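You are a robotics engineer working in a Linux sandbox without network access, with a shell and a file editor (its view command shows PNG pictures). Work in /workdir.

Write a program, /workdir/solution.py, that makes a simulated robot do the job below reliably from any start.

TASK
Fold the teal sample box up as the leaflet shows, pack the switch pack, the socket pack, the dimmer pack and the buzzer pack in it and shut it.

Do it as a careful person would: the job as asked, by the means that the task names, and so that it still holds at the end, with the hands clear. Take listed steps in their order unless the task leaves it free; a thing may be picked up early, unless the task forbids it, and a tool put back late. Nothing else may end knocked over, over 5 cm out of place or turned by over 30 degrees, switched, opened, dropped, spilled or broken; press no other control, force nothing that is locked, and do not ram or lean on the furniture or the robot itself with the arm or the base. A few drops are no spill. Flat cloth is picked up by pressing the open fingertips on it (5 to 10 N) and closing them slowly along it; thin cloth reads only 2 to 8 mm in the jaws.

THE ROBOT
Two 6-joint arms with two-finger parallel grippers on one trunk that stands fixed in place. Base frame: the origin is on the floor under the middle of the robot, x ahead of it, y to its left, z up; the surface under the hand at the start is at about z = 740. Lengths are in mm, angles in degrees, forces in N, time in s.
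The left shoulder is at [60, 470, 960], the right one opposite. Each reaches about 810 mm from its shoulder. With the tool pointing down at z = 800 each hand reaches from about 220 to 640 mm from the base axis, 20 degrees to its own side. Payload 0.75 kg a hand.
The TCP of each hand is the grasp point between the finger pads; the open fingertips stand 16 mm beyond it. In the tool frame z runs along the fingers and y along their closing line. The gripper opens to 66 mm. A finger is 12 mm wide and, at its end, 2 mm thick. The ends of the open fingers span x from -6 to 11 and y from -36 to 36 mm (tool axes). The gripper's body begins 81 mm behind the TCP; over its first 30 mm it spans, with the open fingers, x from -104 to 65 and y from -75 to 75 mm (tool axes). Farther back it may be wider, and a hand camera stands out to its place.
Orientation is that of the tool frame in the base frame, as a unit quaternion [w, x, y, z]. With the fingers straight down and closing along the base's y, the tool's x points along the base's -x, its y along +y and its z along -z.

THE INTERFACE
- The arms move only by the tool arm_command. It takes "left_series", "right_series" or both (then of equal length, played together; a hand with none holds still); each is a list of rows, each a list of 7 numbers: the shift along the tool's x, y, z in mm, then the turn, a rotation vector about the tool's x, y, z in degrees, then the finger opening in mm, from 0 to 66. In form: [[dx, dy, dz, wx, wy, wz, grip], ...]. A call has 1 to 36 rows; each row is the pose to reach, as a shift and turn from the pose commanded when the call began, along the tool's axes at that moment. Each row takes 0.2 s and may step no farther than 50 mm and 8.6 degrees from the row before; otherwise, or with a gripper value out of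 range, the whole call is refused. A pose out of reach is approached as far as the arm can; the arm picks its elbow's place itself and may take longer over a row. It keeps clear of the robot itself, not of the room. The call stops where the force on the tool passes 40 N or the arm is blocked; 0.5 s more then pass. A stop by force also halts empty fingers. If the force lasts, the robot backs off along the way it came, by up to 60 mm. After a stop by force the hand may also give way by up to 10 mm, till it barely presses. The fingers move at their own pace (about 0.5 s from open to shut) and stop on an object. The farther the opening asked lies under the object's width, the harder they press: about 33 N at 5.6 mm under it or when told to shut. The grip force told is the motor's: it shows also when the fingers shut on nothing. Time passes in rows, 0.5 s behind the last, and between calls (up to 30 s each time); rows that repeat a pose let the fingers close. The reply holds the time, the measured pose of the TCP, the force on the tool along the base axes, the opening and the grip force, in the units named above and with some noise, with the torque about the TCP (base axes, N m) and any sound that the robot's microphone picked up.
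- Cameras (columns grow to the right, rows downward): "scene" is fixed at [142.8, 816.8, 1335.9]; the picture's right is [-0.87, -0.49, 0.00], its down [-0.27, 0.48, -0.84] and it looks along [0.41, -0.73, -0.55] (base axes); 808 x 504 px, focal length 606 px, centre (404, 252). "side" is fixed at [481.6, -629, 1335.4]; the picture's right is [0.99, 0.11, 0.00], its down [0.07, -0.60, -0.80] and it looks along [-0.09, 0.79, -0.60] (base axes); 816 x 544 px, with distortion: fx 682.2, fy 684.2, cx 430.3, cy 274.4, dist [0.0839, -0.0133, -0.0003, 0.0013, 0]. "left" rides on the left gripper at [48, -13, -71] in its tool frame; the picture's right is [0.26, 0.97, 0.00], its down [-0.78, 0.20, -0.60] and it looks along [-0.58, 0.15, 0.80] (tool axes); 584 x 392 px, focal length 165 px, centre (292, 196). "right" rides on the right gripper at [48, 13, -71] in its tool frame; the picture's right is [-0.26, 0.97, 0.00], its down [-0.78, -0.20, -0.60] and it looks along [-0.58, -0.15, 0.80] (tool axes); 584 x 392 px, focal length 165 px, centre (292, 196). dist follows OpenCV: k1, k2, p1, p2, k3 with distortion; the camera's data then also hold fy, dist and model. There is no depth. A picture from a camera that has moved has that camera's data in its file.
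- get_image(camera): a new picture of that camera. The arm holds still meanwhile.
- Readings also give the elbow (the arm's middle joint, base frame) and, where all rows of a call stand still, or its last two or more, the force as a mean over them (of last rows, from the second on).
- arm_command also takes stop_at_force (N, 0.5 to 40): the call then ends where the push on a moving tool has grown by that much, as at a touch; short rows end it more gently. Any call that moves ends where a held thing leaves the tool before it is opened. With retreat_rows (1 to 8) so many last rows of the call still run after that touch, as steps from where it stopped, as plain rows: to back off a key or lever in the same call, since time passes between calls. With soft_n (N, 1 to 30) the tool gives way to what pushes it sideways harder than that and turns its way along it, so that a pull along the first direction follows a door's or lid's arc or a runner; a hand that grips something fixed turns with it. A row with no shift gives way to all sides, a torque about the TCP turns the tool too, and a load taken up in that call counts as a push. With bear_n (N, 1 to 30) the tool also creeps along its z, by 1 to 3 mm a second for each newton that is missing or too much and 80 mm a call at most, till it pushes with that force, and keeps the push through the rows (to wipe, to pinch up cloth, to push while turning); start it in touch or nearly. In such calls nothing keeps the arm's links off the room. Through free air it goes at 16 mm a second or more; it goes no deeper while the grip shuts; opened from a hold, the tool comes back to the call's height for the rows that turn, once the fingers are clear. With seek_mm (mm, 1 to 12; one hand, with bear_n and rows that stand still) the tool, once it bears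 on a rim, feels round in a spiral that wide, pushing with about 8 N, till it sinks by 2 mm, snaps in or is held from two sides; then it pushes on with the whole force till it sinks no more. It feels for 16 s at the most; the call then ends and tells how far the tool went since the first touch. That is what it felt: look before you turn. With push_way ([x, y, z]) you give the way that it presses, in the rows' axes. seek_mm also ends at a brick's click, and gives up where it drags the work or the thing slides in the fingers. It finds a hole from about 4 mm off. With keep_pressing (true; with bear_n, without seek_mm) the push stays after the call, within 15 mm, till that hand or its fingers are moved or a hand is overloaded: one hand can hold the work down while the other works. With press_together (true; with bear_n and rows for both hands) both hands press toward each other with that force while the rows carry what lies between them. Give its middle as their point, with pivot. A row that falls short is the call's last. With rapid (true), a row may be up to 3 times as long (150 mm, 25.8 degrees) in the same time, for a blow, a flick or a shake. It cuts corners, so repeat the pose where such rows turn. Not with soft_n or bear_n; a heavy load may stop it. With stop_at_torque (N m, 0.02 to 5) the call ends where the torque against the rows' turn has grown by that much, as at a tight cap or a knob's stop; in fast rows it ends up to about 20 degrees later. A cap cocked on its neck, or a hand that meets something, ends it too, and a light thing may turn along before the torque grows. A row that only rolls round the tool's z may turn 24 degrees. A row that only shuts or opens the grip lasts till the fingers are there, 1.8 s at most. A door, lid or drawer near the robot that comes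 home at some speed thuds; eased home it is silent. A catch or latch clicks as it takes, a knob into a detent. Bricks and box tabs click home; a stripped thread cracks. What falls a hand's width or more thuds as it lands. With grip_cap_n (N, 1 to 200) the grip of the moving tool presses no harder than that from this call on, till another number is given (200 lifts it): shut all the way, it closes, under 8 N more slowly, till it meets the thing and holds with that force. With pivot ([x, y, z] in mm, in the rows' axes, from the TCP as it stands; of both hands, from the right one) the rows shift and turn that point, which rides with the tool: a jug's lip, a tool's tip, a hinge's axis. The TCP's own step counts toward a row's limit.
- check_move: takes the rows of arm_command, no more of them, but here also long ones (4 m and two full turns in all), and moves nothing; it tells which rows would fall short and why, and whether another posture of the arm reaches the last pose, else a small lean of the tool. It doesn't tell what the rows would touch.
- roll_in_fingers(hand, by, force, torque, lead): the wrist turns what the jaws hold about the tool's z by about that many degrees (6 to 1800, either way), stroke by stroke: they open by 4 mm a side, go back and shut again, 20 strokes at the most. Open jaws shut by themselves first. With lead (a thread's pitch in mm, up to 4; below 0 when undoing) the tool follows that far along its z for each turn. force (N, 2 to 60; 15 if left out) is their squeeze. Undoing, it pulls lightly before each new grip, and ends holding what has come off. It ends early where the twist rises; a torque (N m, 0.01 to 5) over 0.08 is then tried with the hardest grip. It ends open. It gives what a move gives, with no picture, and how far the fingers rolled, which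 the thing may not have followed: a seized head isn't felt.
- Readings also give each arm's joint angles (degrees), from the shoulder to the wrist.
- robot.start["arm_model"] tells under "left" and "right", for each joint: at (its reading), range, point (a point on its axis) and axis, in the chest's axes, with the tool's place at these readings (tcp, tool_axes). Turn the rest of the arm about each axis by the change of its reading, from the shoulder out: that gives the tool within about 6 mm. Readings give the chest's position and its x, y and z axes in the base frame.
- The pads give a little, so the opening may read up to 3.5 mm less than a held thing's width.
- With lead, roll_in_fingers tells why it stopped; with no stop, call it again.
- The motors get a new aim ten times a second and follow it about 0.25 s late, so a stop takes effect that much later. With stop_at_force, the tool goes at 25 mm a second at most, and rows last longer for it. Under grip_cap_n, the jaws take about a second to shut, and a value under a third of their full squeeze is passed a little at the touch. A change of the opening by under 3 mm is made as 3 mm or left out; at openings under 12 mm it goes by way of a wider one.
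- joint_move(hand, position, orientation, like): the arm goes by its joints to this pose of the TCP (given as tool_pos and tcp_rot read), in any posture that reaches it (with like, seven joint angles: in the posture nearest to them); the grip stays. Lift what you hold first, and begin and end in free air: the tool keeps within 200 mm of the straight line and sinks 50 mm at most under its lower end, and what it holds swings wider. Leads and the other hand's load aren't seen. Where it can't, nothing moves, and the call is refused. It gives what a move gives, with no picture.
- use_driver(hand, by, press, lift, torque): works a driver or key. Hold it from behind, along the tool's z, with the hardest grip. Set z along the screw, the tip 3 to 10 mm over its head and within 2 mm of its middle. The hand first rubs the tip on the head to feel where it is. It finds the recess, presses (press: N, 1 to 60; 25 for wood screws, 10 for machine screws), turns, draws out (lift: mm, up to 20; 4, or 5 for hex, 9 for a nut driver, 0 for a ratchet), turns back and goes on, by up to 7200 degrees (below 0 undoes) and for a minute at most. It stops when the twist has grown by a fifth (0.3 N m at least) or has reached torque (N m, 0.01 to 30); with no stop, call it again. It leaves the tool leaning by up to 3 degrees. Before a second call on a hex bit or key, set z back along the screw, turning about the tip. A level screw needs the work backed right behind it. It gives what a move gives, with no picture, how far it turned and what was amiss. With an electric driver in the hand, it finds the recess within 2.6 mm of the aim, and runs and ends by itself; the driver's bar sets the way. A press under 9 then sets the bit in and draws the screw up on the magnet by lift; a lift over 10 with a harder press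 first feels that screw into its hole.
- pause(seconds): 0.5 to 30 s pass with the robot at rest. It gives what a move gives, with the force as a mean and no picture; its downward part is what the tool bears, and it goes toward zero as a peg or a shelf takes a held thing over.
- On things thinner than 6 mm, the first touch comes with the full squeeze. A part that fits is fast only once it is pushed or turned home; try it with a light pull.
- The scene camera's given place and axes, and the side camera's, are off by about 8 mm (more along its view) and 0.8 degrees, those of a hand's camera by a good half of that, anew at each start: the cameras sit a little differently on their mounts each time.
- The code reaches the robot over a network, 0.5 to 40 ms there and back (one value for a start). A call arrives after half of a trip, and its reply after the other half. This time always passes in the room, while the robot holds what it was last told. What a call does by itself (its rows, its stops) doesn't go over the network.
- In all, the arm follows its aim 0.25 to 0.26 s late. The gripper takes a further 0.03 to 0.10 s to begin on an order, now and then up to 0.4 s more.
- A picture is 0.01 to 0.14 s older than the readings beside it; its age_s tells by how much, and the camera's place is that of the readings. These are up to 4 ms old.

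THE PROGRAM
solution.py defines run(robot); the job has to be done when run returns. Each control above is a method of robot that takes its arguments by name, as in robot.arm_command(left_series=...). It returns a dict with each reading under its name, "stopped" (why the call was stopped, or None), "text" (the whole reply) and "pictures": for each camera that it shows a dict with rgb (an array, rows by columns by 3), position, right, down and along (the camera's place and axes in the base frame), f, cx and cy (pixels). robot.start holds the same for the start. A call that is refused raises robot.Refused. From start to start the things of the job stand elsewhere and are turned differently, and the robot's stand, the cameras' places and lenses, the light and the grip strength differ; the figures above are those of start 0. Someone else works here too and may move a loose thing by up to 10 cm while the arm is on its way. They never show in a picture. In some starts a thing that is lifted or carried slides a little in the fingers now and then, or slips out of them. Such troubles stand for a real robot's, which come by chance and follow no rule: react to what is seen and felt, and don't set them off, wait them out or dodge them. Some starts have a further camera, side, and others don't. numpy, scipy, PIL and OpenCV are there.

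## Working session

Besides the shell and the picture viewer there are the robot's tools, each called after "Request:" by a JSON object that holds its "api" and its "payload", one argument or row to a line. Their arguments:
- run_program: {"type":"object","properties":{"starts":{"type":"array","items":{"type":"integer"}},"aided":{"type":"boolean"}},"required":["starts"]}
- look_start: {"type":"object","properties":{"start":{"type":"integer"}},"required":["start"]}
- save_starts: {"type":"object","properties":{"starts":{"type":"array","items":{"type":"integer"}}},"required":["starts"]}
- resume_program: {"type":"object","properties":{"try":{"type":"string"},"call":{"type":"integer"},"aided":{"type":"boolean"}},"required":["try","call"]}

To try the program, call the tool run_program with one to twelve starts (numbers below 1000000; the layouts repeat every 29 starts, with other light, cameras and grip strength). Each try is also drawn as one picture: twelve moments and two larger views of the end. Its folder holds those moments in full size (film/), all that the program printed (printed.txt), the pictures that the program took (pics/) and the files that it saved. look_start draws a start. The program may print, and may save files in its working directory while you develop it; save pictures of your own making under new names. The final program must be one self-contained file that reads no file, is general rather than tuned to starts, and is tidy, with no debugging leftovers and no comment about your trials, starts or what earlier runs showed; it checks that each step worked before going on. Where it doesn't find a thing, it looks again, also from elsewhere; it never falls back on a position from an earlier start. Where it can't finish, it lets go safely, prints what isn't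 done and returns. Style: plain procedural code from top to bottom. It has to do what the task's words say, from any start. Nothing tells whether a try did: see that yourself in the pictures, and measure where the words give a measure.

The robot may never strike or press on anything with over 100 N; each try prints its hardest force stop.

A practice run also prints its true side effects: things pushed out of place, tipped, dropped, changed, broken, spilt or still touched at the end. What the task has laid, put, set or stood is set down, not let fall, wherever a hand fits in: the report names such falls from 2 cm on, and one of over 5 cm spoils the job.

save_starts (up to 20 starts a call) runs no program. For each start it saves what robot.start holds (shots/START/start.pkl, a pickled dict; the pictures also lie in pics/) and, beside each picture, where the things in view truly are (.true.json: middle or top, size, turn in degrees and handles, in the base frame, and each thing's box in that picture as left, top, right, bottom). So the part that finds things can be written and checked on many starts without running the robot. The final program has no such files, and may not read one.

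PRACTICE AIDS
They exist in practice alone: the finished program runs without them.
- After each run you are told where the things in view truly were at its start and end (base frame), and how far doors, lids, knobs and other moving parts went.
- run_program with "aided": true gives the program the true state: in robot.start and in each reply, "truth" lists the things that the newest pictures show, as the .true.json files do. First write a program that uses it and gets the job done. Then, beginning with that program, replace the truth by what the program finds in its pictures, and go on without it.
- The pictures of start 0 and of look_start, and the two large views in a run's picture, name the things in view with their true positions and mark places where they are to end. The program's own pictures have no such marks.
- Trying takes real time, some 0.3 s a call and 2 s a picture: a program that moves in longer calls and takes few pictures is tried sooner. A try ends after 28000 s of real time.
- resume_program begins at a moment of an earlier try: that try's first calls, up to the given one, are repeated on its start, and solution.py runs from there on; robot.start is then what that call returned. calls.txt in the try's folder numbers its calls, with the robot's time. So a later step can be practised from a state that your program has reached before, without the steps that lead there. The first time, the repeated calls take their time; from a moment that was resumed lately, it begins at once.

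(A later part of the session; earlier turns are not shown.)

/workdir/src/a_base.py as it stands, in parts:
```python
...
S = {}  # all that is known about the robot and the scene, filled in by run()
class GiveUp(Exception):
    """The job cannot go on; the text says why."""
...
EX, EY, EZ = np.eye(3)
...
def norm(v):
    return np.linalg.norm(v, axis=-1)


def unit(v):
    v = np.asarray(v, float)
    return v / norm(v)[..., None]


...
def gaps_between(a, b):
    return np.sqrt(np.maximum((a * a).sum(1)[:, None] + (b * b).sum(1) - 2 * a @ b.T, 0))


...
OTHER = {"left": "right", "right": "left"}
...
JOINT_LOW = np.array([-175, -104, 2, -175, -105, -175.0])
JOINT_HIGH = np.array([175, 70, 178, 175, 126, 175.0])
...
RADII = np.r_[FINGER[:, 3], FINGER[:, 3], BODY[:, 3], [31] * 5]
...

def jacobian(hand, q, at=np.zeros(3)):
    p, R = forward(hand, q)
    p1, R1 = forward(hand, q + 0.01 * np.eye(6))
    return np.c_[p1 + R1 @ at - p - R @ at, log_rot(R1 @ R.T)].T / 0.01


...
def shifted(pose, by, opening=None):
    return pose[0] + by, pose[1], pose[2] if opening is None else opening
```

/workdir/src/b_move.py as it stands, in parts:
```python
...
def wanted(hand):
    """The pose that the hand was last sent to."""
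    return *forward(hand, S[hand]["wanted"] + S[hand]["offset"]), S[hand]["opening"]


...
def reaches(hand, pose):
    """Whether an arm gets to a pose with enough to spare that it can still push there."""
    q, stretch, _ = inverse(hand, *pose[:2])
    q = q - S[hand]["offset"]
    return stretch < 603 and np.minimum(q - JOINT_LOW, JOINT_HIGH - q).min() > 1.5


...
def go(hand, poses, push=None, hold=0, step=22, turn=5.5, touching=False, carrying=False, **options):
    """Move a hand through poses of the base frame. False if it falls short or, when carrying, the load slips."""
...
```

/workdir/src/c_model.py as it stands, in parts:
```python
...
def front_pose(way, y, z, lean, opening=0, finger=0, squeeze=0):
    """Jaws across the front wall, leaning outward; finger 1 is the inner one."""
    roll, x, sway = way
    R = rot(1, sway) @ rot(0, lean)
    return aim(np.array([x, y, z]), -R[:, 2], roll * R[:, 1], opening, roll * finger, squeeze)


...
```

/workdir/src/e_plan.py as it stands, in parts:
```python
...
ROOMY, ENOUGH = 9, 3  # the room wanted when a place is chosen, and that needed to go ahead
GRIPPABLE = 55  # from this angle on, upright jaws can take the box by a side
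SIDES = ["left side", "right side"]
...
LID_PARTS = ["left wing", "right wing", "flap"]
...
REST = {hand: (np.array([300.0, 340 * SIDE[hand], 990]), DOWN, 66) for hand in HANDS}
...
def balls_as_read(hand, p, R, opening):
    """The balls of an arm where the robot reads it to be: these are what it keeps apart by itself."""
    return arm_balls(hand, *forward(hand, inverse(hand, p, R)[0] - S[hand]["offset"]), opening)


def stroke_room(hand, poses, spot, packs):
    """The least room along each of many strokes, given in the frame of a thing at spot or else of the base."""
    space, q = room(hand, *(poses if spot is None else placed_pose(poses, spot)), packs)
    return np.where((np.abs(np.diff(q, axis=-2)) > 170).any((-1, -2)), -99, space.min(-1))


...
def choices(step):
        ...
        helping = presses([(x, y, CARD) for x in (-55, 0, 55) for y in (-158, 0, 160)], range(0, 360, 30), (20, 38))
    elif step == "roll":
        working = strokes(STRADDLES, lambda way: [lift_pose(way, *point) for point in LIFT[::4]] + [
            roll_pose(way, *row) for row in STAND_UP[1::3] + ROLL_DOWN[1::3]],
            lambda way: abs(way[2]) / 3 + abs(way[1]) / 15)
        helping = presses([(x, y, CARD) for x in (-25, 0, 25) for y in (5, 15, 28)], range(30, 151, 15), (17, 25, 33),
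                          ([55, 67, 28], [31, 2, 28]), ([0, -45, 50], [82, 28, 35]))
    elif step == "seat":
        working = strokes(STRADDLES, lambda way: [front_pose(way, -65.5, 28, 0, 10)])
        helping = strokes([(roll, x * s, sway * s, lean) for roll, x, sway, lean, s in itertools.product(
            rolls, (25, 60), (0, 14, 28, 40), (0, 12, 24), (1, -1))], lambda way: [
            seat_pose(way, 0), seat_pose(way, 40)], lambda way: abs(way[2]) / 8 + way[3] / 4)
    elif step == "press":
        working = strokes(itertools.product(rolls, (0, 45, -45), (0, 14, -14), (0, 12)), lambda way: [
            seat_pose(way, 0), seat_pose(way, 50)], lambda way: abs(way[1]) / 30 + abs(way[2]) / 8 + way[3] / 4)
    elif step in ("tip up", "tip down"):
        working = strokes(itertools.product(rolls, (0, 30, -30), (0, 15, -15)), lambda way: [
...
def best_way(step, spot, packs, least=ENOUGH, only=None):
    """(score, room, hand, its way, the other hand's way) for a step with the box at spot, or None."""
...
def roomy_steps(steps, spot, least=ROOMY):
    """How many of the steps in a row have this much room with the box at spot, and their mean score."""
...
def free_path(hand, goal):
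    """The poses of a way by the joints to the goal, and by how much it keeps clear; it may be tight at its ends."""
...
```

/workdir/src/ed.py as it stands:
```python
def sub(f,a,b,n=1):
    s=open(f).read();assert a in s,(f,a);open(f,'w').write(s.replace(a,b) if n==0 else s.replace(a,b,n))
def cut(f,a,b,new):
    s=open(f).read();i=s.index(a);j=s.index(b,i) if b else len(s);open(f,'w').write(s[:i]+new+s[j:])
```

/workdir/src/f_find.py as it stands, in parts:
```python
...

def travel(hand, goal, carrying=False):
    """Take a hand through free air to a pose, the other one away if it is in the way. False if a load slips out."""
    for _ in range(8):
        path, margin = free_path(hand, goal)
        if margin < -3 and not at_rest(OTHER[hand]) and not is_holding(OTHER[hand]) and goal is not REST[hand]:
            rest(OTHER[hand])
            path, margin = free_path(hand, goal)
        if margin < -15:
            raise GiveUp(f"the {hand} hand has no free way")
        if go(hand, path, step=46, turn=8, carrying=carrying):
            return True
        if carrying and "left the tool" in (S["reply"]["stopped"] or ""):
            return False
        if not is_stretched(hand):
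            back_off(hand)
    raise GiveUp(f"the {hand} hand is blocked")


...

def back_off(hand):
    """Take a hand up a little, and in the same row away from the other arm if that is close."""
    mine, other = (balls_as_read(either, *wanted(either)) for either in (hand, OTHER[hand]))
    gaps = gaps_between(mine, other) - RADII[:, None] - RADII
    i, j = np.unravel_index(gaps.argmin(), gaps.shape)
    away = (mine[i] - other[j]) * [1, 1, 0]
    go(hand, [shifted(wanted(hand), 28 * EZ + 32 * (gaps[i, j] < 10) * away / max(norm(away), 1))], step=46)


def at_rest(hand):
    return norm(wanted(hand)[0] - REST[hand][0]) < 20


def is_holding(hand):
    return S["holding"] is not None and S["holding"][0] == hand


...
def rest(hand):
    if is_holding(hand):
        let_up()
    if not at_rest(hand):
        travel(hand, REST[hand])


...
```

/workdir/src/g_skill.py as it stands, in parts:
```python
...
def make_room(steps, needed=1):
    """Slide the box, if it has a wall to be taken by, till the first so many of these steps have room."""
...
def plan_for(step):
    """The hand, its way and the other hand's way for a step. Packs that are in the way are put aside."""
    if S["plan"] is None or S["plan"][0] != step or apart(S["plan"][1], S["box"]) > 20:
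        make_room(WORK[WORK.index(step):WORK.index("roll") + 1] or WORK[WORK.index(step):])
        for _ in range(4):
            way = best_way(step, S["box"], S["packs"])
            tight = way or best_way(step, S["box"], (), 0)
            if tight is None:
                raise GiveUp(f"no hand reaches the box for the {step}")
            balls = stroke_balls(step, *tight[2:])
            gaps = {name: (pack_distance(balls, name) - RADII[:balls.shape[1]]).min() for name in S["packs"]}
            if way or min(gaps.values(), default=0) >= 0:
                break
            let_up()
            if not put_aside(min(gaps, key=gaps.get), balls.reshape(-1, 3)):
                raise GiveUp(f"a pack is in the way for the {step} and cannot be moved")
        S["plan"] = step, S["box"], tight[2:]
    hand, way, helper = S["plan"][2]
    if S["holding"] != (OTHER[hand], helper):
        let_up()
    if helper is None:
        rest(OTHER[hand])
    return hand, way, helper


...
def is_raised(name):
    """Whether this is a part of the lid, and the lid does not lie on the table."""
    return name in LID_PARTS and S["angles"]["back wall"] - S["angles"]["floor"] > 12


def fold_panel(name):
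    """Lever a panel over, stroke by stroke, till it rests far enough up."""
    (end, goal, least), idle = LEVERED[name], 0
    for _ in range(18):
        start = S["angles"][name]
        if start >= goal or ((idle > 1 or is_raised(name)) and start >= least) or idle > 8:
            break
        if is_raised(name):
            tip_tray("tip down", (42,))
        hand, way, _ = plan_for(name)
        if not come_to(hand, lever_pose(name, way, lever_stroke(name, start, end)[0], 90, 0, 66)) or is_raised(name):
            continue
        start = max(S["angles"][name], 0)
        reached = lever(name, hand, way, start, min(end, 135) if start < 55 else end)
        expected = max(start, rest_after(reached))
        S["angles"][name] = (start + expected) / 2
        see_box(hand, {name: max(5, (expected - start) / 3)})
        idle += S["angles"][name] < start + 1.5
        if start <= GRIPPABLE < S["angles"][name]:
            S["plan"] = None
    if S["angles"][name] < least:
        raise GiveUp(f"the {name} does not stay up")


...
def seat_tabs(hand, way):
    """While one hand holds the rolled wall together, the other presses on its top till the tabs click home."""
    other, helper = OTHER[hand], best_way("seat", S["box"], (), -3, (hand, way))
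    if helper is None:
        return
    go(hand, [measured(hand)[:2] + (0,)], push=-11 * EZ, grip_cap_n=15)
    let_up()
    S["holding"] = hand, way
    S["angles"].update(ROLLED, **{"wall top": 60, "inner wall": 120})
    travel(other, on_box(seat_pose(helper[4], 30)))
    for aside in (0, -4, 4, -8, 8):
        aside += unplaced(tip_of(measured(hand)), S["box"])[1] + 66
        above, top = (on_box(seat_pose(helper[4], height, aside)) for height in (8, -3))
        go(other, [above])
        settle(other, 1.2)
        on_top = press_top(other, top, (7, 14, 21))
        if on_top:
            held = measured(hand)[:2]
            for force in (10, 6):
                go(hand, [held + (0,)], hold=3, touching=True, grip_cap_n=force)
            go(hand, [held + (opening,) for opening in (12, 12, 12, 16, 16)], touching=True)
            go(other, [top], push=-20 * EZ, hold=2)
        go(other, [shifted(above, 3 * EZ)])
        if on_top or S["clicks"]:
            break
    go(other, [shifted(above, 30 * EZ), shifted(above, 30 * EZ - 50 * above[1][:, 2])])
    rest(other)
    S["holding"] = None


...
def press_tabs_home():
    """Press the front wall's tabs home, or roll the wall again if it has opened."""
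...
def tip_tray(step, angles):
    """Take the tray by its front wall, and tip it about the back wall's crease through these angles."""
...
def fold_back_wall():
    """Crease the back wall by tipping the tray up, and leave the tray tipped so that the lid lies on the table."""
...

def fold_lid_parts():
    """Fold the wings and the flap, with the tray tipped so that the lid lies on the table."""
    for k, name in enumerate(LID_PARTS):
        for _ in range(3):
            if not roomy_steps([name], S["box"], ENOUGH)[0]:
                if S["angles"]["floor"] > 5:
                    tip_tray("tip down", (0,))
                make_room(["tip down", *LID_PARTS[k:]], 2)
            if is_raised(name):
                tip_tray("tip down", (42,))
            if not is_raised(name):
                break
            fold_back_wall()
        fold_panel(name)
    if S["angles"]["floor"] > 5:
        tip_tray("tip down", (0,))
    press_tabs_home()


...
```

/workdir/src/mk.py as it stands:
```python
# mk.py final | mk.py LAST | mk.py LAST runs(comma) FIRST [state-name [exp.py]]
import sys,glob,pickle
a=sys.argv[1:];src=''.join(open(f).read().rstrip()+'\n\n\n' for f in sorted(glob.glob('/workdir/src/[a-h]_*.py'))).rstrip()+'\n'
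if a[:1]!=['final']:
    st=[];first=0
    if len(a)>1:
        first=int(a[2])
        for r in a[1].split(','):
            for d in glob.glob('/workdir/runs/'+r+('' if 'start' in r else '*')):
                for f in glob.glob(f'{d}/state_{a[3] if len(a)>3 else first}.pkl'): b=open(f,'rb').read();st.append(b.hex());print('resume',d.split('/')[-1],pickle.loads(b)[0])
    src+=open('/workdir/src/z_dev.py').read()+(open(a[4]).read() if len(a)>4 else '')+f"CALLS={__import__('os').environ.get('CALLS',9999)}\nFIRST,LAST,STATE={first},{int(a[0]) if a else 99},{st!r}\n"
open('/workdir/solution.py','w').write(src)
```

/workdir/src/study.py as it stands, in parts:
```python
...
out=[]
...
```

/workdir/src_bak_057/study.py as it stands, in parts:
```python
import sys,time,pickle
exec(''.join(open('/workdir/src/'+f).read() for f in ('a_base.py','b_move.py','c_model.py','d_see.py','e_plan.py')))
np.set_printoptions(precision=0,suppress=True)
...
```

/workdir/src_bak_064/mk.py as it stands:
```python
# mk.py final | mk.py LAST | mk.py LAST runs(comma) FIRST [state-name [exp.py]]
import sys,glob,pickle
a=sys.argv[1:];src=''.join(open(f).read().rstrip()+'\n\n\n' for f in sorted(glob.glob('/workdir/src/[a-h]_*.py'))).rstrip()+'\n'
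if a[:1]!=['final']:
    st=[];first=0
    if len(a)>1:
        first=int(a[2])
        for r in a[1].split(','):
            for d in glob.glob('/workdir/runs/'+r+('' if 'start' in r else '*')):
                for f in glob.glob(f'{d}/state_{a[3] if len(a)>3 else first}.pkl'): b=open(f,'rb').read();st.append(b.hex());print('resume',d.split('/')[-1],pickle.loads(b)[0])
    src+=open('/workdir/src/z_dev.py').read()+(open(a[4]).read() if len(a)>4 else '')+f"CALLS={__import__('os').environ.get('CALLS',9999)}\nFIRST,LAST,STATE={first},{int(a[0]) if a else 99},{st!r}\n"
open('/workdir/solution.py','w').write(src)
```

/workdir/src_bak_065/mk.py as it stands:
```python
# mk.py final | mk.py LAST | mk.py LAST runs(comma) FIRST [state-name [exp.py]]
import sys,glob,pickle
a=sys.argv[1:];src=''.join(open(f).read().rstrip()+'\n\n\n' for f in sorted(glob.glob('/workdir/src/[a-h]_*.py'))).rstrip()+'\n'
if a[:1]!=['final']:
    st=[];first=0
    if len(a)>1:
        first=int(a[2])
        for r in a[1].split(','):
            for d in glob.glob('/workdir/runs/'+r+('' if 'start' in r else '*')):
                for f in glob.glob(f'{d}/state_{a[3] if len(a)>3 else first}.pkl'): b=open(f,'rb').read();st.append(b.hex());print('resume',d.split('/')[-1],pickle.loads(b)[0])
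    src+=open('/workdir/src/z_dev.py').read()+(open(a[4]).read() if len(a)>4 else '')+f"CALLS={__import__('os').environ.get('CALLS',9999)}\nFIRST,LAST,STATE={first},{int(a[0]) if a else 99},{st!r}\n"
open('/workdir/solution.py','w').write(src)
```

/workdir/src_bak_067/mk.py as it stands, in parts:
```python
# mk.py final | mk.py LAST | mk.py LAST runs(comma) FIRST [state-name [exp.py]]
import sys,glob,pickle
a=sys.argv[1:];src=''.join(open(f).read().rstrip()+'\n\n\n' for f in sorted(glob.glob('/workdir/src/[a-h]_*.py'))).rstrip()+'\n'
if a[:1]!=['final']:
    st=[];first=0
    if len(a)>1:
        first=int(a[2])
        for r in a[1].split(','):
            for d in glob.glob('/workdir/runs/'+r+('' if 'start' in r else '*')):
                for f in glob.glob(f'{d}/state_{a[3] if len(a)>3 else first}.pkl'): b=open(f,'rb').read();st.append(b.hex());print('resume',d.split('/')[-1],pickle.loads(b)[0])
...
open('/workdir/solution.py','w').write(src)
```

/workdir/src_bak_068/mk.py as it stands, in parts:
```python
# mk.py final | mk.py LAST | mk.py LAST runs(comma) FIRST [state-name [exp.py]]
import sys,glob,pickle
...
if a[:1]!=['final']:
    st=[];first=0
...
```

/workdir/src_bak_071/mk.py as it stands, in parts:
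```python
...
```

```bash
cd /workdir/src; cat > /tmp/e.py <<'EOF'
from ed import *
sub('a_base.py','def jacobian(','''def least_bend(q):
    """The least bend of the wrist on the way through these postures: an arm cannot pass where it is straight."""
    bend = q[..., 4] * np.exp(1j * np.radians(q[..., 3]))
    return np.abs(np.linspace(bend, np.concatenate([bend[..., 1:], bend[..., -1:]], -1), 17)).min((0, -1))


def jacobian(''')
sub('b_move.py','''    return stretch < 603 and np.minimum(q - JOINT_LOW, JOINT_HIGH - q).min() > 1.5
''','''    bend = least_bend(np.array([S[hand]["wanted"], q]))
    return stretch < 603 and np.minimum(q - JOINT_LOW, JOINT_HIGH - q).min() > 1.5 and bend > 3
''')
sub('e_plan.py','''    return np.where((np.abs(np.diff(q, axis=-2)) > 170).any((-1, -2)), -99, space.min(-1))
''','''    space = np.minimum(space.min(-1), 2 * least_bend(q) - 6)
    return np.where((np.abs(np.diff(q, axis=-2)) > 170).any((-1, -2)), -99, space)
''')
sub('e_plan.py','lambda way: [front_pose(way, -65.5, 28, 0, 10)])','lambda way: [front_pose(way, -65.5, height, 0, 10) for height in (28, 14)])')
cut('f_find.py','def travel(','        if go(hand, path, step=46','''def travel(hand, goal, carrying=False):
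    """Take a hand through free air to a pose, the other one away if it is in the way. False if a load slips out."""
    other = OTHER[hand]
    for attempt in range(8):
        path, margin = free_path(hand, goal)
        if margin < -3 and not at_rest(other) and not is_holding(other) and (
                goal is not REST[hand] or free_path(other, REST[other])[1] > margin):
            rest(other)
            path, margin = free_path(hand, goal)
        if margin < -15:
            if attempt > 2:
                raise GiveUp(f"the {hand} hand has no free way")
            back_off(hand)
            continue
''')
cut('f_find.py','def back_off(','def at_rest(','''def back_off(hand):
    """Take a hand up a little, and away from the other arm if that is close; if it is overhead, only away."""
    mine, other = (balls_as_read(either, *wanted(either)) for either in (hand, OTHER[hand]))
    gaps = gaps_between(mine, other) - RADII[:, None] - RADII
    i, j = np.unravel_index(gaps.argmin(), gaps.shape)
    away = unit(mine[i] - other[j]) * (gaps[i, j] < 10)
    aside = away * [1, 1, 0] / max(norm(away[:2]), 0.01)
    go(hand, [shifted(wanted(hand), 28 * EZ * (away[2] > -0.5) + 32 * aside)], step=46)


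''')
sub('g_skill.py','''    rest(other)
    S["holding"] = None
''','''    if free_path(other, REST[other])[1] > -8:
        rest(other)
    S["holding"] = None
''')
sub('g_skill.py','tight = way or best_way(step, S["box"], (), 0)','tight = way or best_way(step, S["box"], (), 0) or best_way(step, S["box"], (), -6)')
sub('g_skill.py','''        if is_raised(name):
            tip_tray("tip down", (42,))
        hand, way, _ = plan_for(name)''','''        if is_raised(name) or (name in LID_PARTS and not best_way(name, S["box"], (), 0)):
            lay_lid(name)
        hand, way, _ = plan_for(name)''')
sub('g_skill.py','if start <= GRIPPABLE < S["angles"][name]:','if name in SIDES and start <= GRIPPABLE < S["angles"][name]:')
cut('g_skill.py','def fold_lid_parts(','''    if S["angles"]["floor"] > 5:
        tip_tray("tip down", (0,))
    press_tabs_home()''','''def lay_lid(name):
    """Have the tray tipped so that the lid lies on the table, at a spot where a hand reaches this part of the lid."""
    for _ in range(3):
        if not roomy_steps([name], S["box"], ENOUGH)[0]:
            if S["angles"]["floor"] > 5:
                tip_tray("tip down", (0,))
            make_room(["tip down", *LID_PARTS[LID_PARTS.index(name):]], 2)
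        if is_raised(name):
            tip_tray("tip down", (42,))
        if not is_raised(name):
            break
        fold_back_wall()


def fold_lid_parts():
    """Fold the wings and the flap, and set the tray down again."""
    for name in LID_PARTS:
        lay_lid(name)
        fold_panel(name)
''')
EOF
(python3 study.py $(seq 0 28) > /tmp/study_old.txt 2>&1 &) ; sleep 3; PYTHONPATH=. python3 /tmp/e.py; awk 'length>120' [a-h]_*.py; python3 study.py $(seq 0 28) > /tmp/study_new.txt 2>&1; sleep 5; diff <(sed 's/ [0-9]*$//' /tmp/study_old.txt) <(sed 's/ [0-9]*$//' /tmp/study_new.txt) | grep '^[<>]' | sort -k2,2n -s | cut -c1-190; grep -c '!!!' /tmp/study_new.txt; wc -l /tmp/study_*.txt
```

```text
< 0 ->[376. 159.  15.]L1 roR16 ->[392. 139.   1.]L1 liL39
> 0 ->[376. 159.  15.]L1 roR16 ->[437. 159.  16.]L1 liL27
< 2 ->[338. 141.  16.]L1 roR15 ->[398. 141.   0.]L1 liL39
> 2 ->[338. 141.  16.]L1 roR15 ->[398. 121.   0.]L1 liL39
< 4 ->[379.  81. -31.]L1 roR18 ->[399.  61. -14.]L1 liL32
> 4 ->[379.  81. -31.]L1 roR18 ->[354.  41. -14.]L1 liL28
< 5 ->[345. 140.  15.]L1 roR16 ->[391. 135.   0.]L1 liL39
> 5 ->[345. 140.  15.]L1 roR16 ->[391. 115.   0.]L1 liL39
< 6 ->[351. 161.  16.]L1 roR12 ->[394. 144.  -1.]L1 liL39
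> 6 ->[351. 161.  16.]L1 roR12 ->[439. 164.  14.]L1 liL26
< 7 ->[374. 158.  14.]L1 ->[377. 164.  14.]L1 lsL6 roR12 ->[395. 144.  -1.]L1 liL39
> 7 ->[374. 158.  14.]L1 ->[377. 164.  14.]L1 lsL6 roR12 ->[440. 164.  14.]L1 liL26
< 10 ->[349. 133.  15.]L1 roR19 ->[396. 121.   1.]L1 liL39
> 10 ->[394. 133.  15.]L1 roR10 ->[409. 120.   2.]L1 liL39
< 11 ->[354. 139.  -1.]L1 roR14 ->[397. 143.  -0.]L1 liL39
> 11 ->[354. 139.  -1.]L1 roR14 ->[397. 123.  -0.]L1 liL39
< 12 ->[375. 159.  15.]L1 lsL4 roR16 ->[396. 138.   0.]L1 liL39
> 12 ->[375. 159.  15.]L1 lsL4 roR16 ->[441. 158.  15.]L1 liL27
< 14 lfL6 ->[383. 160.  14.]L1 roR13 ->[395. 136.   1.]L1 liL39
> 14 lfL6 ->[383. 160.  14.]L1 roR13 ->[440. 156.  16.]L1 liL27
< 15 ->[368. 157.  15.]L1 roR19 ->[397. 141.  -1.]L1 liL39
> 15 ->[368. 157.  15.]L1 roR19 ->[442. 161.  14.]L1 liL27
< 16 inL6 ->[355. 158.  15.]L1 roR4 ->[401. 131.  -0.]L1 liL39
> 16 inL6 ->[355. 158.  15.]L1 roR4 ->[446. 151.  15.]L1 liL28
< 19 ->[382. 155.  15.]L1 lfL7 roR17 ->[390. 138.  -1.]L1 liL39
> 19 ->[382. 155.  15.]L1 lfL7 roR17 ->[435. 158.  14.]L1 liL20
< 20 ->[379. 160.  15.]L2 lfL7 inL5 roR15 ->[397. 137.  -1.]L1 liL39
> 20 ->[379. 160.  15.]L2 lfL7 inL5 roR15 ->[442. 157.  14.]L1 liL28
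< 21 ->[352. 137.  29.]L1 roR9 ->[399. 142.  -0.]L1 liL39
> 21 ->[397. 137.  14.]L1 roR9 ->[412. 117.   0.]L1 liL39
< 26 lsL3 ->[448. 219. -16.]L1 ->[395. 135.  30.]L1 roR26 ->[402. 144.   3.]L1 liL35
> 26 lsL3 ->[448. 219. -16.]L1 ->[395. 135.  30.]L1 roR26 ->[417. 124.   3.]L1 liL36
0
  29 /tmp/study_new.txt
  29 /tmp/study_old.txt
  58 total
```

```bash
cd /workdir/src; for d in /workdir/runs/07[14]_*; do echo $(basename $d) $(grep "out of reach" $d/log.txt | sed 's/^[0-9]* t[0-9]* \([a-z_]*\):.*the arm \(can\|would\).*/\1-\2/' | cut -c1-30 | sort | uniq -c); done | grep ' '; python3 mk.py 13; cp -r /workdir/src /workdir/src_bak_075
```

```text
071_start1036 2 lever-can
071_start1038 6 lever-can
071_start1039 8 lever-can
071_start1041 2 lever-can
071_start73 1 lever-can
074_start1048 8 lever-can
074_start1069 2 back_off-would 1 hands_clear-would 2 seat_tabs-would 2 travel-would
```

Request:
{"api": "run_program", "payload": {
  "starts": [1056,1057,1058,1059,1060,1061,1062,1063,1064,1065,1077,1098],
  "aided": true
}}

```text
start 1056: the program ran to its end; ended at 1290 s after 797 calls; force stops 2, the hardest at 40 N; side effects: none; picture: runs/075_start1056/film.png
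truly, at the start (base frame, mm): teal sample box middle [342.0, 135.0, 741.0], turned 2.0 degrees; switch pack middle [289.0, -103.0, 755.0], turned 126.0 degrees; teal sample box inside top [342.0, 137.0, 743.0], turned 2.0 degrees; socket pack middle [396.0, -297.0, 755.0], turned 74.0 degrees; dimmer pack middle [409.0, -163.0, 755.0], turned -136.0 degrees; buzzer pack middle [501.0, -19.0, 755.0], turned 100.0 degrees; teal sample box right side middle [451.0, 140.0, 741.0], turned to -0.0 degrees (shut 90.0, open 0.0); teal sample box back wall middle [338.0, 229.0, 741.0], turned to -0.0 degrees (shut 90.0, open 0.0); teal sample box right back ear middle [447.0, 233.0, 741.0], turned to 0.0 degrees (shut 90.0, open 0.0); teal sample box front wall middle [346.0, 41.0, 741.0], turned to -0.0 degrees (shut 90.0, open 0.0); teal sample box right front ear middle [455.0, 45.0, 741.0], turned to -0.0 degrees (shut 90.0, open 0.0); teal sample box wall top middle [347.0, 13.0, 741.0], turned to -0.0 degrees (shut 90.0, open 0.0); teal sample box left side middle [233.0, 131.0, 741.0], turned to -0.0 degrees (shut 90.0, open 0.0); teal sample box inner wall middle [348.0, -15.0, 741.0], turned to -0.0 degrees (shut 90.0, open 0.0); teal sample box lid middle [335.0, 318.0, 741.0], turned to -0.0 degrees (shut 90.0, open 0.0); teal sample box left back ear middle [229.0, 225.0, 741.0], turned to 0.0 degrees (shut 90.0, open 0.0)
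truly, at the end (base frame, mm): teal sample box middle [442.0, 154.0, 741.0], turned 11.0 degrees; switch pack middle [468.0, 196.0, 758.0], turned -169.0 degrees; teal sample box inside top [442.0, 156.0, 743.0], turned 11.0 degrees; socket pack middle [411.0, 135.0, 758.0], turned -169.0 degrees; dimmer pack middle [400.0, 184.0, 758.0], turned -170.0 degrees; buzzer pack middle [479.0, 145.0, 758.0], turned -169.0 degrees; teal sample box left back ear middle [374.0, 208.0, 767.0], turned to 89.6 degrees (shut 90.0, open 0.0); teal sample box back wall middle [429.0, 222.0, 767.0], turned to 89.8 degrees (shut 90.0, open 0.0); teal sample box left lid wing middle [365.0, 142.0, 771.0], turned to 93.3 degrees (shut 90.0, open 0.0); teal sample box lid middle [441.0, 159.0, 789.0], turned to 92.0 degrees (shut 90.0, open 0.0); teal sample box left side middle [359.0, 138.0, 767.0], turned to 89.4 degrees (shut 90.0, open 0.0); teal sample box right back ear middle [485.0, 230.0, 767.0], turned to 89.6 degrees (shut 90.0, open 0.0); teal sample box right lid wing middle [517.0, 172.0, 771.0], turned to 96.6 degrees (shut 90.0, open 0.0); teal sample box wall top middle [455.0, 89.0, 792.0], turned to 89.0 degrees (shut 90.0, open 0.0); teal sample box right side middle [525.0, 170.0, 767.0], turned to 89.4 degrees (shut 90.0, open 0.0); teal sample box left front ear middle [401.0, 79.0, 767.0], turned to 89.6 degrees (shut 90.0, open 0.0)
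truly, parts that move: teal sample box right side turns from 90 (shut) to 0 (open) degrees: -0 at the start, -0 to 142 on the way, 89.4 at the end; teal sample box back wall turns from 90 (shut) to 0 (open) degrees: -0 at the start, -0.9 to 90.6 on the way, 89.8 at the end; teal sample box right back ear turns from 90 (shut) to 0 (open) degrees: 0 at the start, -14.6 to 157.4 on the way, 89.6 at the end; teal sample box front wall turns from 90 (shut) to 0 (open) degrees: -0 at the start, -10.1 to 91.1 on the way, 89.4 at the end; teal sample box right front ear turns from 90 (shut) to 0 (open) degrees: -0 at the start, -14.6 to 159.2 on the way, 89.6 at the end; teal sample box wall top turns from 90 (shut) to 0 (open) degrees: -0 at the start, -0.2 to 93.7 on the way, 89 at the end; teal sample box left side turns from 90 (shut) to 0 (open) degrees: -0 at the start, -0 to 141.7 on the way, 89.4 at the end; teal sample box inner wall turns from 90 (shut) to 0 (open) degrees: -0 at the start, -0 to 130.4 on the way, 90.2 at the end
0:29/96s 1:250/409s 2:267/442s 3:286/482s 4:313/540s 5:331/587s 6:469/781s 7:497/829s 8:638/1034s 9:673/1088s 10:702/1143s 11:734/1191s 12:767/1235s 13:795/1284s cpu 102 LS=89 RS=89 LF=90 LB=90 RB=90 WT=89 BW=90 LID=92 LW=93 RW=97

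start 1057: the program ran to its end; ended at 1308 s after 840 calls; force stops 0; side effects: none; picture: runs/075_start1057/film.png
truly, at the start (base frame, mm): teal sample box middle [321.0, 156.0, 741.0], turned 18.0 degrees; switch pack middle [470.0, -73.0, 755.0], turned 93.0 degrees; teal sample box inside top [320.0, 158.0, 743.0], turned 18.0 degrees; socket pack middle [594.0, 129.0, 755.0], turned 79.0 degrees; dimmer pack middle [521.0, 12.0, 755.0], turned -125.0 degrees; buzzer pack middle [675.0, -152.0, 755.0], turned -156.0 degrees; teal sample box inner wall middle [368.0, 14.0, 741.0], turned to 0.0 degrees (shut 90.0, open 0.0); teal sample box back wall middle [291.0, 246.0, 741.0], turned to -0.0 degrees (shut 90.0, open 0.0); teal sample box front wall middle [350.0, 67.0, 741.0], turned to -0.0 degrees (shut 90.0, open 0.0); teal sample box left side middle [217.0, 122.0, 741.0], turned to -0.0 degrees (shut 90.0, open 0.0); teal sample box right side middle [424.0, 191.0, 741.0], turned to -0.0 degrees (shut 90.0, open 0.0); teal sample box wall top middle [359.0, 40.0, 741.0], turned to -0.0 degrees (shut 90.0, open 0.0); teal sample box left back ear middle [188.0, 211.0, 741.0], turned to 0.0 degrees (shut 90.0, open 0.0); teal sample box right back ear middle [395.0, 280.0, 741.0], turned to 0.0 degrees (shut 90.0, open 0.0); teal sample box left front ear middle [247.0, 32.0, 741.0], turned to -0.0 degrees (shut 90.0, open 0.0); teal sample box right front ear middle [454.0, 101.0, 741.0], turned to -0.0 degrees (shut 90.0, open 0.0)
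truly, at the end (base frame, mm): teal sample box middle [420.0, 23.0, 741.0], turned 16.0 degrees; switch pack middle [387.0, -5.0, 758.0], turned 14.0 degrees; teal sample box inside top [420.0, 24.0, 743.0], turned 16.0 degrees; socket pack middle [446.0, 69.0, 758.0], turned 16.0 degrees; dimmer pack middle [378.0, 48.0, 758.0], turned 16.0 degrees; buzzer pack middle [458.0, 16.0, 758.0], turned -164.0 degrees; leaflet middle [504.0, 434.0, 873.0], turned -61.0 degrees; teal sample box back wall middle [401.0, 89.0, 767.0], turned to 90.0 degrees (shut 90.0, open 0.0); teal sample box left back ear middle [348.0, 70.0, 767.0], turned to 89.6 degrees (shut 90.0, open 0.0); teal sample box right back ear middle [456.0, 101.0, 767.0], turned to 89.6 degrees (shut 90.0, open 0.0); teal sample box left front ear middle [386.0, -56.0, 767.0], turned to 89.6 degrees (shut 90.0, open 0.0); teal sample box wall top middle [439.0, -41.0, 792.0], turned to 86.2 degrees (shut 90.0, open 0.0); teal sample box lid middle [419.0, 27.0, 791.0], turned to 90.8 degrees (shut 90.0, open 0.0); teal sample box front wall middle [440.0, -44.0, 767.0], turned to 89.4 degrees (shut 90.0, open 0.0); teal sample box inner wall middle [438.0, -37.0, 767.0], turned to 93.0 degrees (shut 90.0, open 0.0); teal sample box lid flap middle [437.0, -34.0, 769.0], turned to 89.4 degrees (shut 90.0, open 0.0)
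truly, parts that move: teal sample box inner wall turns from 90 (shut) to 0 (open) degrees: 0 at the start, 0 to 125.7 on the way, 93 at the end; teal sample box back wall turns from 90 (shut) to 0 (open) degrees: -0 at the start, -1.1 to 90.5 on the way, 90 at the end; teal sample box front wall turns from 90 (shut) to 0 (open) degrees: -0 at the start, -8.1 to 90.9 on the way, 89.4 at the end; teal sample box left side turns from 90 (shut) to 0 (open) degrees: -0 at the start, -0 to 141.2 on the way, 89.2 at the end; teal sample box right side turns from 90 (shut) to 0 (open) degrees: -0 at the start, -0 to 140.8 on the way, 89.2 at the end; teal sample box wall top turns from 90 (shut) to 0 (open) degrees: -0 at the start, -0.2 to 89.6 on the way, 86.2 at the end; teal sample box left back ear turns from 90 (shut) to 0 (open) degrees: 0 at the start, -13.3 to 151.7 on the way, 89.6 at the end; teal sample box right back ear turns from 90 (shut) to 0 (open) degrees: 0 at the start, -12.2 to 158.4 on the way, 89.6 at the end
0:28/102s 1:254/402s 2:273/442s 3:292/480s 4:309/526s 5:319/554s 6:420/703s 7:455/760s 8:684/1089s 9:708/1118s 10:726/1143s 11:762/1192s 12:809/1251s 13:838/1302s cpu 92 LF=90 LB=90 RB=90 FW=89 WT=86 IW=93 BW=90 LID=91 FL=89

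start 1058: the program ran to its end; ended at 1244 s after 769 calls; force stops 5, the hardest at 40 N; side effects: none; picture: runs/075_start1058/film.png
truly, at the start (base frame, mm): teal sample box middle [475.0, 219.0, 741.0], turned 1.0 degrees; switch pack middle [396.0, -142.0, 755.0], turned -14.0 degrees; teal sample box inside top [475.0, 221.0, 743.0], turned 1.0 degrees; socket pack middle [388.0, -230.0, 755.0], turned 83.0 degrees; dimmer pack middle [571.0, -99.0, 755.0], turned -76.0 degrees; buzzer pack middle [565.0, -21.0, 755.0], turned -24.0 degrees; teal sample box left front ear middle [367.0, 123.0, 741.0], turned to -0.0 degrees (shut 90.0, open 0.0); teal sample box left side middle [366.0, 218.0, 741.0], turned to -0.0 degrees (shut 90.0, open 0.0); teal sample box front wall middle [476.0, 125.0, 741.0], turned to -0.0 degrees (shut 90.0, open 0.0); teal sample box wall top middle [476.0, 97.0, 741.0], turned to -0.0 degrees (shut 90.0, open 0.0); teal sample box left back ear middle [365.0, 312.0, 741.0], turned to 0.0 degrees (shut 90.0, open 0.0); teal sample box inner wall middle [477.0, 69.0, 741.0], turned to -0.0 degrees (shut 90.0, open 0.0); teal sample box back wall middle [474.0, 314.0, 741.0], turned to -0.0 degrees (shut 90.0, open 0.0); teal sample box left lid wing middle [375.0, 404.0, 741.0], turned to 0.0 degrees (shut 90.0, open 0.0); teal sample box right front ear middle [585.0, 126.0, 741.0], turned to -0.0 degrees (shut 90.0, open 0.0); teal sample box right side middle [584.0, 221.0, 741.0], turned to -0.0 degrees (shut 90.0, open 0.0)
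truly, at the end (base frame, mm): teal sample box middle [432.0, 152.0, 741.0], turned 15.0 degrees; switch pack middle [402.0, 128.0, 758.0], turned 15.0 degrees; teal sample box inside top [431.0, 154.0, 743.0], turned 15.0 degrees; socket pack middle [456.0, 197.0, 758.0], turned -163.0 degrees; dimmer pack middle [388.0, 177.0, 758.0], turned 14.0 degrees; buzzer pack middle [468.0, 142.0, 758.0], turned 14.0 degrees; teal sample box left back ear middle [360.0, 201.0, 767.0], turned to 89.6 degrees (shut 90.0, open 0.0); teal sample box back wall middle [414.0, 219.0, 767.0], turned to 89.9 degrees (shut 90.0, open 0.0); teal sample box right back ear middle [469.0, 230.0, 767.0], turned to 89.6 degrees (shut 90.0, open 0.0); teal sample box lid middle [430.0, 157.0, 788.0], turned to 93.1 degrees (shut 90.0, open 0.0); teal sample box left lid wing middle [356.0, 135.0, 769.0], turned to 94.8 degrees (shut 90.0, open 0.0); teal sample box left side middle [350.0, 130.0, 767.0], turned to 89.5 degrees (shut 90.0, open 0.0); teal sample box right lid wing middle [506.0, 175.0, 769.0], turned to 95.4 degrees (shut 90.0, open 0.0); teal sample box right side middle [513.0, 174.0, 767.0], turned to 89.5 degrees (shut 90.0, open 0.0); teal sample box wall top middle [449.0, 88.0, 792.0], turned to 89.8 degrees (shut 90.0, open 0.0); teal sample box lid flap middle [447.0, 95.0, 764.0], turned to 87.1 degrees (shut 90.0, open 0.0)
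truly, parts that move: teal sample box left front ear turns from 90 (shut) to 0 (open) degrees: -0 at the start, -10.8 to 148.1 on the way, 89.6 at the end; teal sample box left side turns from 90 (shut) to 0 (open) degrees: -0 at the start, -0 to 140 on the way, 89.5 at the end; teal sample box front wall turns from 90 (shut) to 0 (open) degrees: -0 at the start, -10 to 90.6 on the way, 89.4 at the end; teal sample box wall top turns from 90 (shut) to 0 (open) degrees: -0 at the start, -0.2 to 91.7 on the way, 89.8 at the end; teal sample box left back ear turns from 90 (shut) to 0 (open) degrees: 0 at the start, -10.8 to 154.4 on the way, 89.6 at the end; teal sample box inner wall turns from 90 (shut) to 0 (open) degrees: -0 at the start, -0 to 127.5 on the way, 89.4 at the end; teal sample box back wall turns from 90 (shut) to 0 (open) degrees: -0 at the start, -0.9 to 90.6 on the way, 89.9 at the end; teal sample box left lid wing turns from 90 (shut) to 0 (open) degrees: 0 at the start, 0 to 172 on the way, 94.8 at the end
0:30/99s 1:239/379s 2:272/458s 3:292/500s 4:309/547s 5:319/576s 6:420/718s 7:449/768s 8:591/973s 9:636/1034s 10:667/1082s 11:702/1138s 12:735/1183s 13:767/1238s cpu 94 LS=90 RS=90 LB=90 RB=90 WT=90 BW=90 LID=93 LW=95 RW=95 FL=87

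start 1059: the program ran to its end; ended at 1219 s after 769 calls; force stops 2, the hardest at 40 N; side effects: none; picture: runs/075_start1059/film.png
truly, at the start (base frame, mm): teal sample box middle [428.0, 32.0, 741.0], turned 34.0 degrees; switch pack middle [422.0, -308.0, 755.0], turned 155.0 degrees; teal sample box inside top [427.0, 33.0, 743.0], turned 34.0 degrees; socket pack middle [342.0, -206.0, 755.0], turned -26.0 degrees; dimmer pack middle [493.0, -193.0, 755.0], turned -6.0 degrees; buzzer pack middle [269.0, -98.0, 755.0], turned -138.0 degrees; teal sample box left back ear middle [286.0, 50.0, 741.0], turned to 0.0 degrees (shut 90.0, open 0.0); teal sample box left side middle [337.0, -28.0, 741.0], turned to -0.0 degrees (shut 90.0, open 0.0); teal sample box left lid wing middle [243.0, 133.0, 741.0], turned to 0.0 degrees (shut 90.0, open 0.0); teal sample box back wall middle [376.0, 111.0, 741.0], turned to -0.0 degrees (shut 90.0, open 0.0); teal sample box left front ear middle [390.0, -107.0, 741.0], turned to -0.0 degrees (shut 90.0, open 0.0); teal sample box lid middle [327.0, 185.0, 741.0], turned to -0.0 degrees (shut 90.0, open 0.0); teal sample box front wall middle [480.0, -47.0, 741.0], turned to -0.0 degrees (shut 90.0, open 0.0); teal sample box inner wall middle [512.0, -94.0, 741.0], turned to -0.0 degrees (shut 90.0, open 0.0); teal sample box wall top middle [496.0, -70.0, 741.0], turned to -0.0 degrees (shut 90.0, open 0.0); teal sample box right back ear middle [467.0, 170.0, 741.0], turned to 0.0 degrees (shut 90.0, open 0.0)
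truly, at the end (base frame, mm): teal sample box middle [435.0, 176.0, 741.0], turned 15.0 degrees; switch pack middle [404.0, 154.0, 758.0], turned -166.0 degrees; teal sample box inside top [435.0, 178.0, 743.0], turned 15.0 degrees; socket pack middle [390.0, 201.0, 758.0], turned 15.0 degrees; dimmer pack middle [456.0, 220.0, 758.0], turned 14.0 degrees; buzzer pack middle [469.0, 173.0, 758.0], turned -165.0 degrees; teal sample box left back ear middle [364.0, 225.0, 767.0], turned to 89.6 degrees (shut 90.0, open 0.0); teal sample box back wall middle [417.0, 243.0, 767.0], turned to 89.4 degrees (shut 90.0, open 0.0); teal sample box lid middle [434.0, 182.0, 789.0], turned to 93.2 degrees (shut 90.0, open 0.0); teal sample box left lid wing middle [358.0, 159.0, 770.0], turned to 91.9 degrees (shut 90.0, open 0.0); teal sample box right back ear middle [472.0, 255.0, 767.0], turned to 89.6 degrees (shut 90.0, open 0.0); teal sample box left side middle [354.0, 154.0, 767.0], turned to 89.5 degrees (shut 90.0, open 0.0); teal sample box right lid wing middle [509.0, 200.0, 770.0], turned to 95.7 degrees (shut 90.0, open 0.0); teal sample box wall top middle [453.0, 112.0, 792.0], turned to 87.9 degrees (shut 90.0, open 0.0); teal sample box right side middle [516.0, 198.0, 767.0], turned to 89.5 degrees (shut 90.0, open 0.0); teal sample box left front ear middle [400.0, 98.0, 767.0], turned to 89.6 degrees (shut 90.0, open 0.0)
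truly, parts that move: teal sample box left back ear turns from 90 (shut) to 0 (open) degrees: 0 at the start, -12.2 to 154.6 on the way, 89.6 at the end; teal sample box left side turns from 90 (shut) to 0 (open) degrees: -0 at the start, -0 to 140.8 on the way, 89.5 at the end; teal sample box left lid wing turns from 90 (shut) to 0 (open) degrees: 0 at the start, 0 to 172 on the way, 91.9 at the end; teal sample box back wall turns from 90 (shut) to 0 (open) degrees: -0 at the start, -1.1 to 90.5 on the way, 89.4 at the end; teal sample box left front ear turns from 90 (shut) to 0 (open) degrees: -0 at the start, -12.2 to 156.9 on the way, 89.6 at the end; teal sample box lid turns from 90 (shut) to 0 (open) degrees: -0 at the start, -0.5 to 93.2 on the way, 93.2 at the end; teal sample box front wall turns from 90 (shut) to 0 (open) degrees: -0 at the start, -8.2 to 90.8 on the way, 89.4 at the end; teal sample box inner wall turns from 90 (shut) to 0 (open) degrees: -0 at the start, -0 to 134.2 on the way, 91.2 at the end
0:29/100s 1:212/339s 2:227/375s 3:265/461s 4:282/506s 5:292/534s 6:401/683s 7:432/734s 8:603/981s 9:636/1026s 10:666/1067s 11:700/1111s 12:731/1151s 13:767/1212s cpu 96 LS=90 RS=90 LF=90 LB=90 RB=90 WT=88 BW=89 LID=93 LW=92 RW=96

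start 1060: the program ran to its end; ended at 1244 s after 785 calls; force stops 3, the hardest at 40 N; side effects: none; picture: runs/075_start1060/film.png
truly, at the start (base frame, mm): teal sample box middle [423.0, 178.0, 741.0], turned 14.0 degrees; switch pack middle [312.0, -122.0, 755.0], turned -141.0 degrees; teal sample box inside top [422.0, 179.0, 743.0], turned 14.0 degrees; socket pack middle [529.0, -322.0, 755.0], turned -31.0 degrees; dimmer pack middle [405.0, -119.0, 755.0], turned 99.0 degrees; buzzer pack middle [434.0, -339.0, 755.0], turned 89.0 degrees; teal sample box front wall middle [446.0, 86.0, 741.0], turned to -0.0 degrees (shut 90.0, open 0.0); teal sample box left side middle [317.0, 151.0, 741.0], turned to -0.0 degrees (shut 90.0, open 0.0); teal sample box wall top middle [453.0, 59.0, 741.0], turned to -0.0 degrees (shut 90.0, open 0.0); teal sample box left front ear middle [340.0, 59.0, 741.0], turned to -0.0 degrees (shut 90.0, open 0.0); teal sample box inner wall middle [460.0, 32.0, 741.0], turned to -0.0 degrees (shut 90.0, open 0.0); teal sample box back wall middle [399.0, 269.0, 741.0], turned to -0.0 degrees (shut 90.0, open 0.0); teal sample box right side middle [528.0, 205.0, 741.0], turned to -0.0 degrees (shut 90.0, open 0.0); teal sample box left back ear middle [294.0, 242.0, 741.0], turned to 0.0 degrees (shut 90.0, open 0.0); teal sample box right front ear middle [552.0, 113.0, 741.0], turned to -0.0 degrees (shut 90.0, open 0.0); teal sample box right back ear middle [505.0, 295.0, 741.0], turned to 0.0 degrees (shut 90.0, open 0.0)
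truly, at the end (base frame, mm): teal sample box middle [381.0, 120.0, 741.0], turned 3.0 degrees; teal sample box inside top [381.0, 122.0, 743.0], turned 3.0 degrees; dimmer pack middle [411.0, 157.0, 758.0], turned -177.0 degrees; buzzer pack middle [413.0, 107.0, 758.0], turned -177.0 degrees; teal sample box left back ear middle [321.0, 183.0, 767.0], turned to 89.6 degrees (shut 90.0, open 0.0); teal sample box back wall middle [377.0, 189.0, 767.0], turned to 90.0 degrees (shut 90.0, open 0.0); teal sample box right back ear middle [434.0, 189.0, 767.0], turned to 89.6 degrees (shut 90.0, open 0.0); teal sample box lid middle [380.0, 125.0, 789.0], turned to 92.4 degrees (shut 90.0, open 0.0); teal sample box left lid wing middle [303.0, 119.0, 770.0], turned to 94.7 degrees (shut 90.0, open 0.0); teal sample box left side middle [296.0, 116.0, 767.0], turned to 89.4 degrees (shut 90.0, open 0.0); teal sample box right lid wing middle [458.0, 127.0, 770.0], turned to 96.8 degrees (shut 90.0, open 0.0); teal sample box right side middle [465.0, 124.0, 767.0], turned to 89.4 degrees (shut 90.0, open 0.0); teal sample box wall top middle [384.0, 54.0, 792.0], turned to 89.4 degrees (shut 90.0, open 0.0); teal sample box left front ear middle [329.0, 52.0, 767.0], turned to 89.6 degrees (shut 90.0, open 0.0); teal sample box lid flap middle [383.0, 62.0, 766.0], turned to 87.8 degrees (shut 90.0, open 0.0); teal sample box inner wall middle [384.0, 58.0, 767.0], turned to 89.8 degrees (shut 90.0, open 0.0)
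truly, parts that move: teal sample box front wall turns from 90 (shut) to 0 (open) degrees: -0 at the start, -11.3 to 91.3 on the way, 89.4 at the end; teal sample box left side turns from 90 (shut) to 0 (open) degrees: -0 at the start, -0 to 139.4 on the way, 89.4 at the end; teal sample box wall top turns from 90 (shut) to 0 (open) degrees: -0 at the start, -0.4 to 90.4 on the way, 89.4 at the end; teal sample box left front ear turns from 90 (shut) to 0 (open) degrees: -0 at the start, -8.9 to 151.1 on the way, 89.6 at the end; teal sample box inner wall turns from 90 (shut) to 0 (open) degrees: -0 at the start, -0 to 120.6 on the way, 89.8 at the end; teal sample box back wall turns from 90 (shut) to 0 (open) degrees: -0 at the start, -0.8 to 90.6 on the way, 90 at the end; teal sample box right side turns from 90 (shut) to 0 (open) degrees: -0 at the start, -0 to 143 on the way, 89.4 at the end; teal sample box left back ear turns from 90 (shut) to 0 (open) degrees: 0 at the start, -8.9 to 158 on the way, 89.6 at the end
0:28/95s 1:226/355s 2:242/389s 3:269/448s 4:293/506s 5:303/535s 6:435/724s 7:470/781s 8:631/1012s 9:649/1037s 10:681/1078s 11:716/1127s 12:750/1176s 13:783/1237s cpu 85 LS=89 RS=89 LF=90 LB=90 RB=90 WT=89 BW=90 LID=92 LW=95 RW=97

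start 1061: the program ran to its end; ended at 1304 s after 821 calls; force stops 3, the hardest at 41 N; side effects: none; picture: runs/075_start1061/film.png
truly, at the start (base frame, mm): teal sample box middle [448.0, 244.0, 741.0], turned -8.0 degrees; switch pack middle [478.0, -87.0, 755.0], turned 8.0 degrees; teal sample box inside top [448.0, 246.0, 743.0], turned -8.0 degrees; socket pack middle [603.0, 29.0, 755.0], turned 90.0 degrees; dimmer pack middle [497.0, -203.0, 755.0], turned -105.0 degrees; buzzer pack middle [488.0, 4.0, 755.0], turned 158.0 degrees; teal sample box left side middle [340.0, 259.0, 741.0], turned to -0.0 degrees (shut 90.0, open 0.0); teal sample box left back ear middle [353.0, 352.0, 741.0], turned to 0.0 degrees (shut 90.0, open 0.0); teal sample box back wall middle [461.0, 337.0, 741.0], turned to -0.0 degrees (shut 90.0, open 0.0); teal sample box left front ear middle [327.0, 165.0, 741.0], turned to -0.0 degrees (shut 90.0, open 0.0); teal sample box front wall middle [435.0, 151.0, 741.0], turned to -0.0 degrees (shut 90.0, open 0.0); teal sample box left lid wing middle [377.0, 442.0, 741.0], turned to 0.0 degrees (shut 90.0, open 0.0); teal sample box wall top middle [431.0, 122.0, 741.0], turned to -0.0 degrees (shut 90.0, open 0.0); teal sample box lid middle [474.0, 425.0, 741.0], turned to -0.0 degrees (shut 90.0, open 0.0); teal sample box right side middle [556.0, 228.0, 741.0], turned to -0.0 degrees (shut 90.0, open 0.0); teal sample box inner wall middle [427.0, 95.0, 741.0], turned to -0.0 degrees (shut 90.0, open 0.0)
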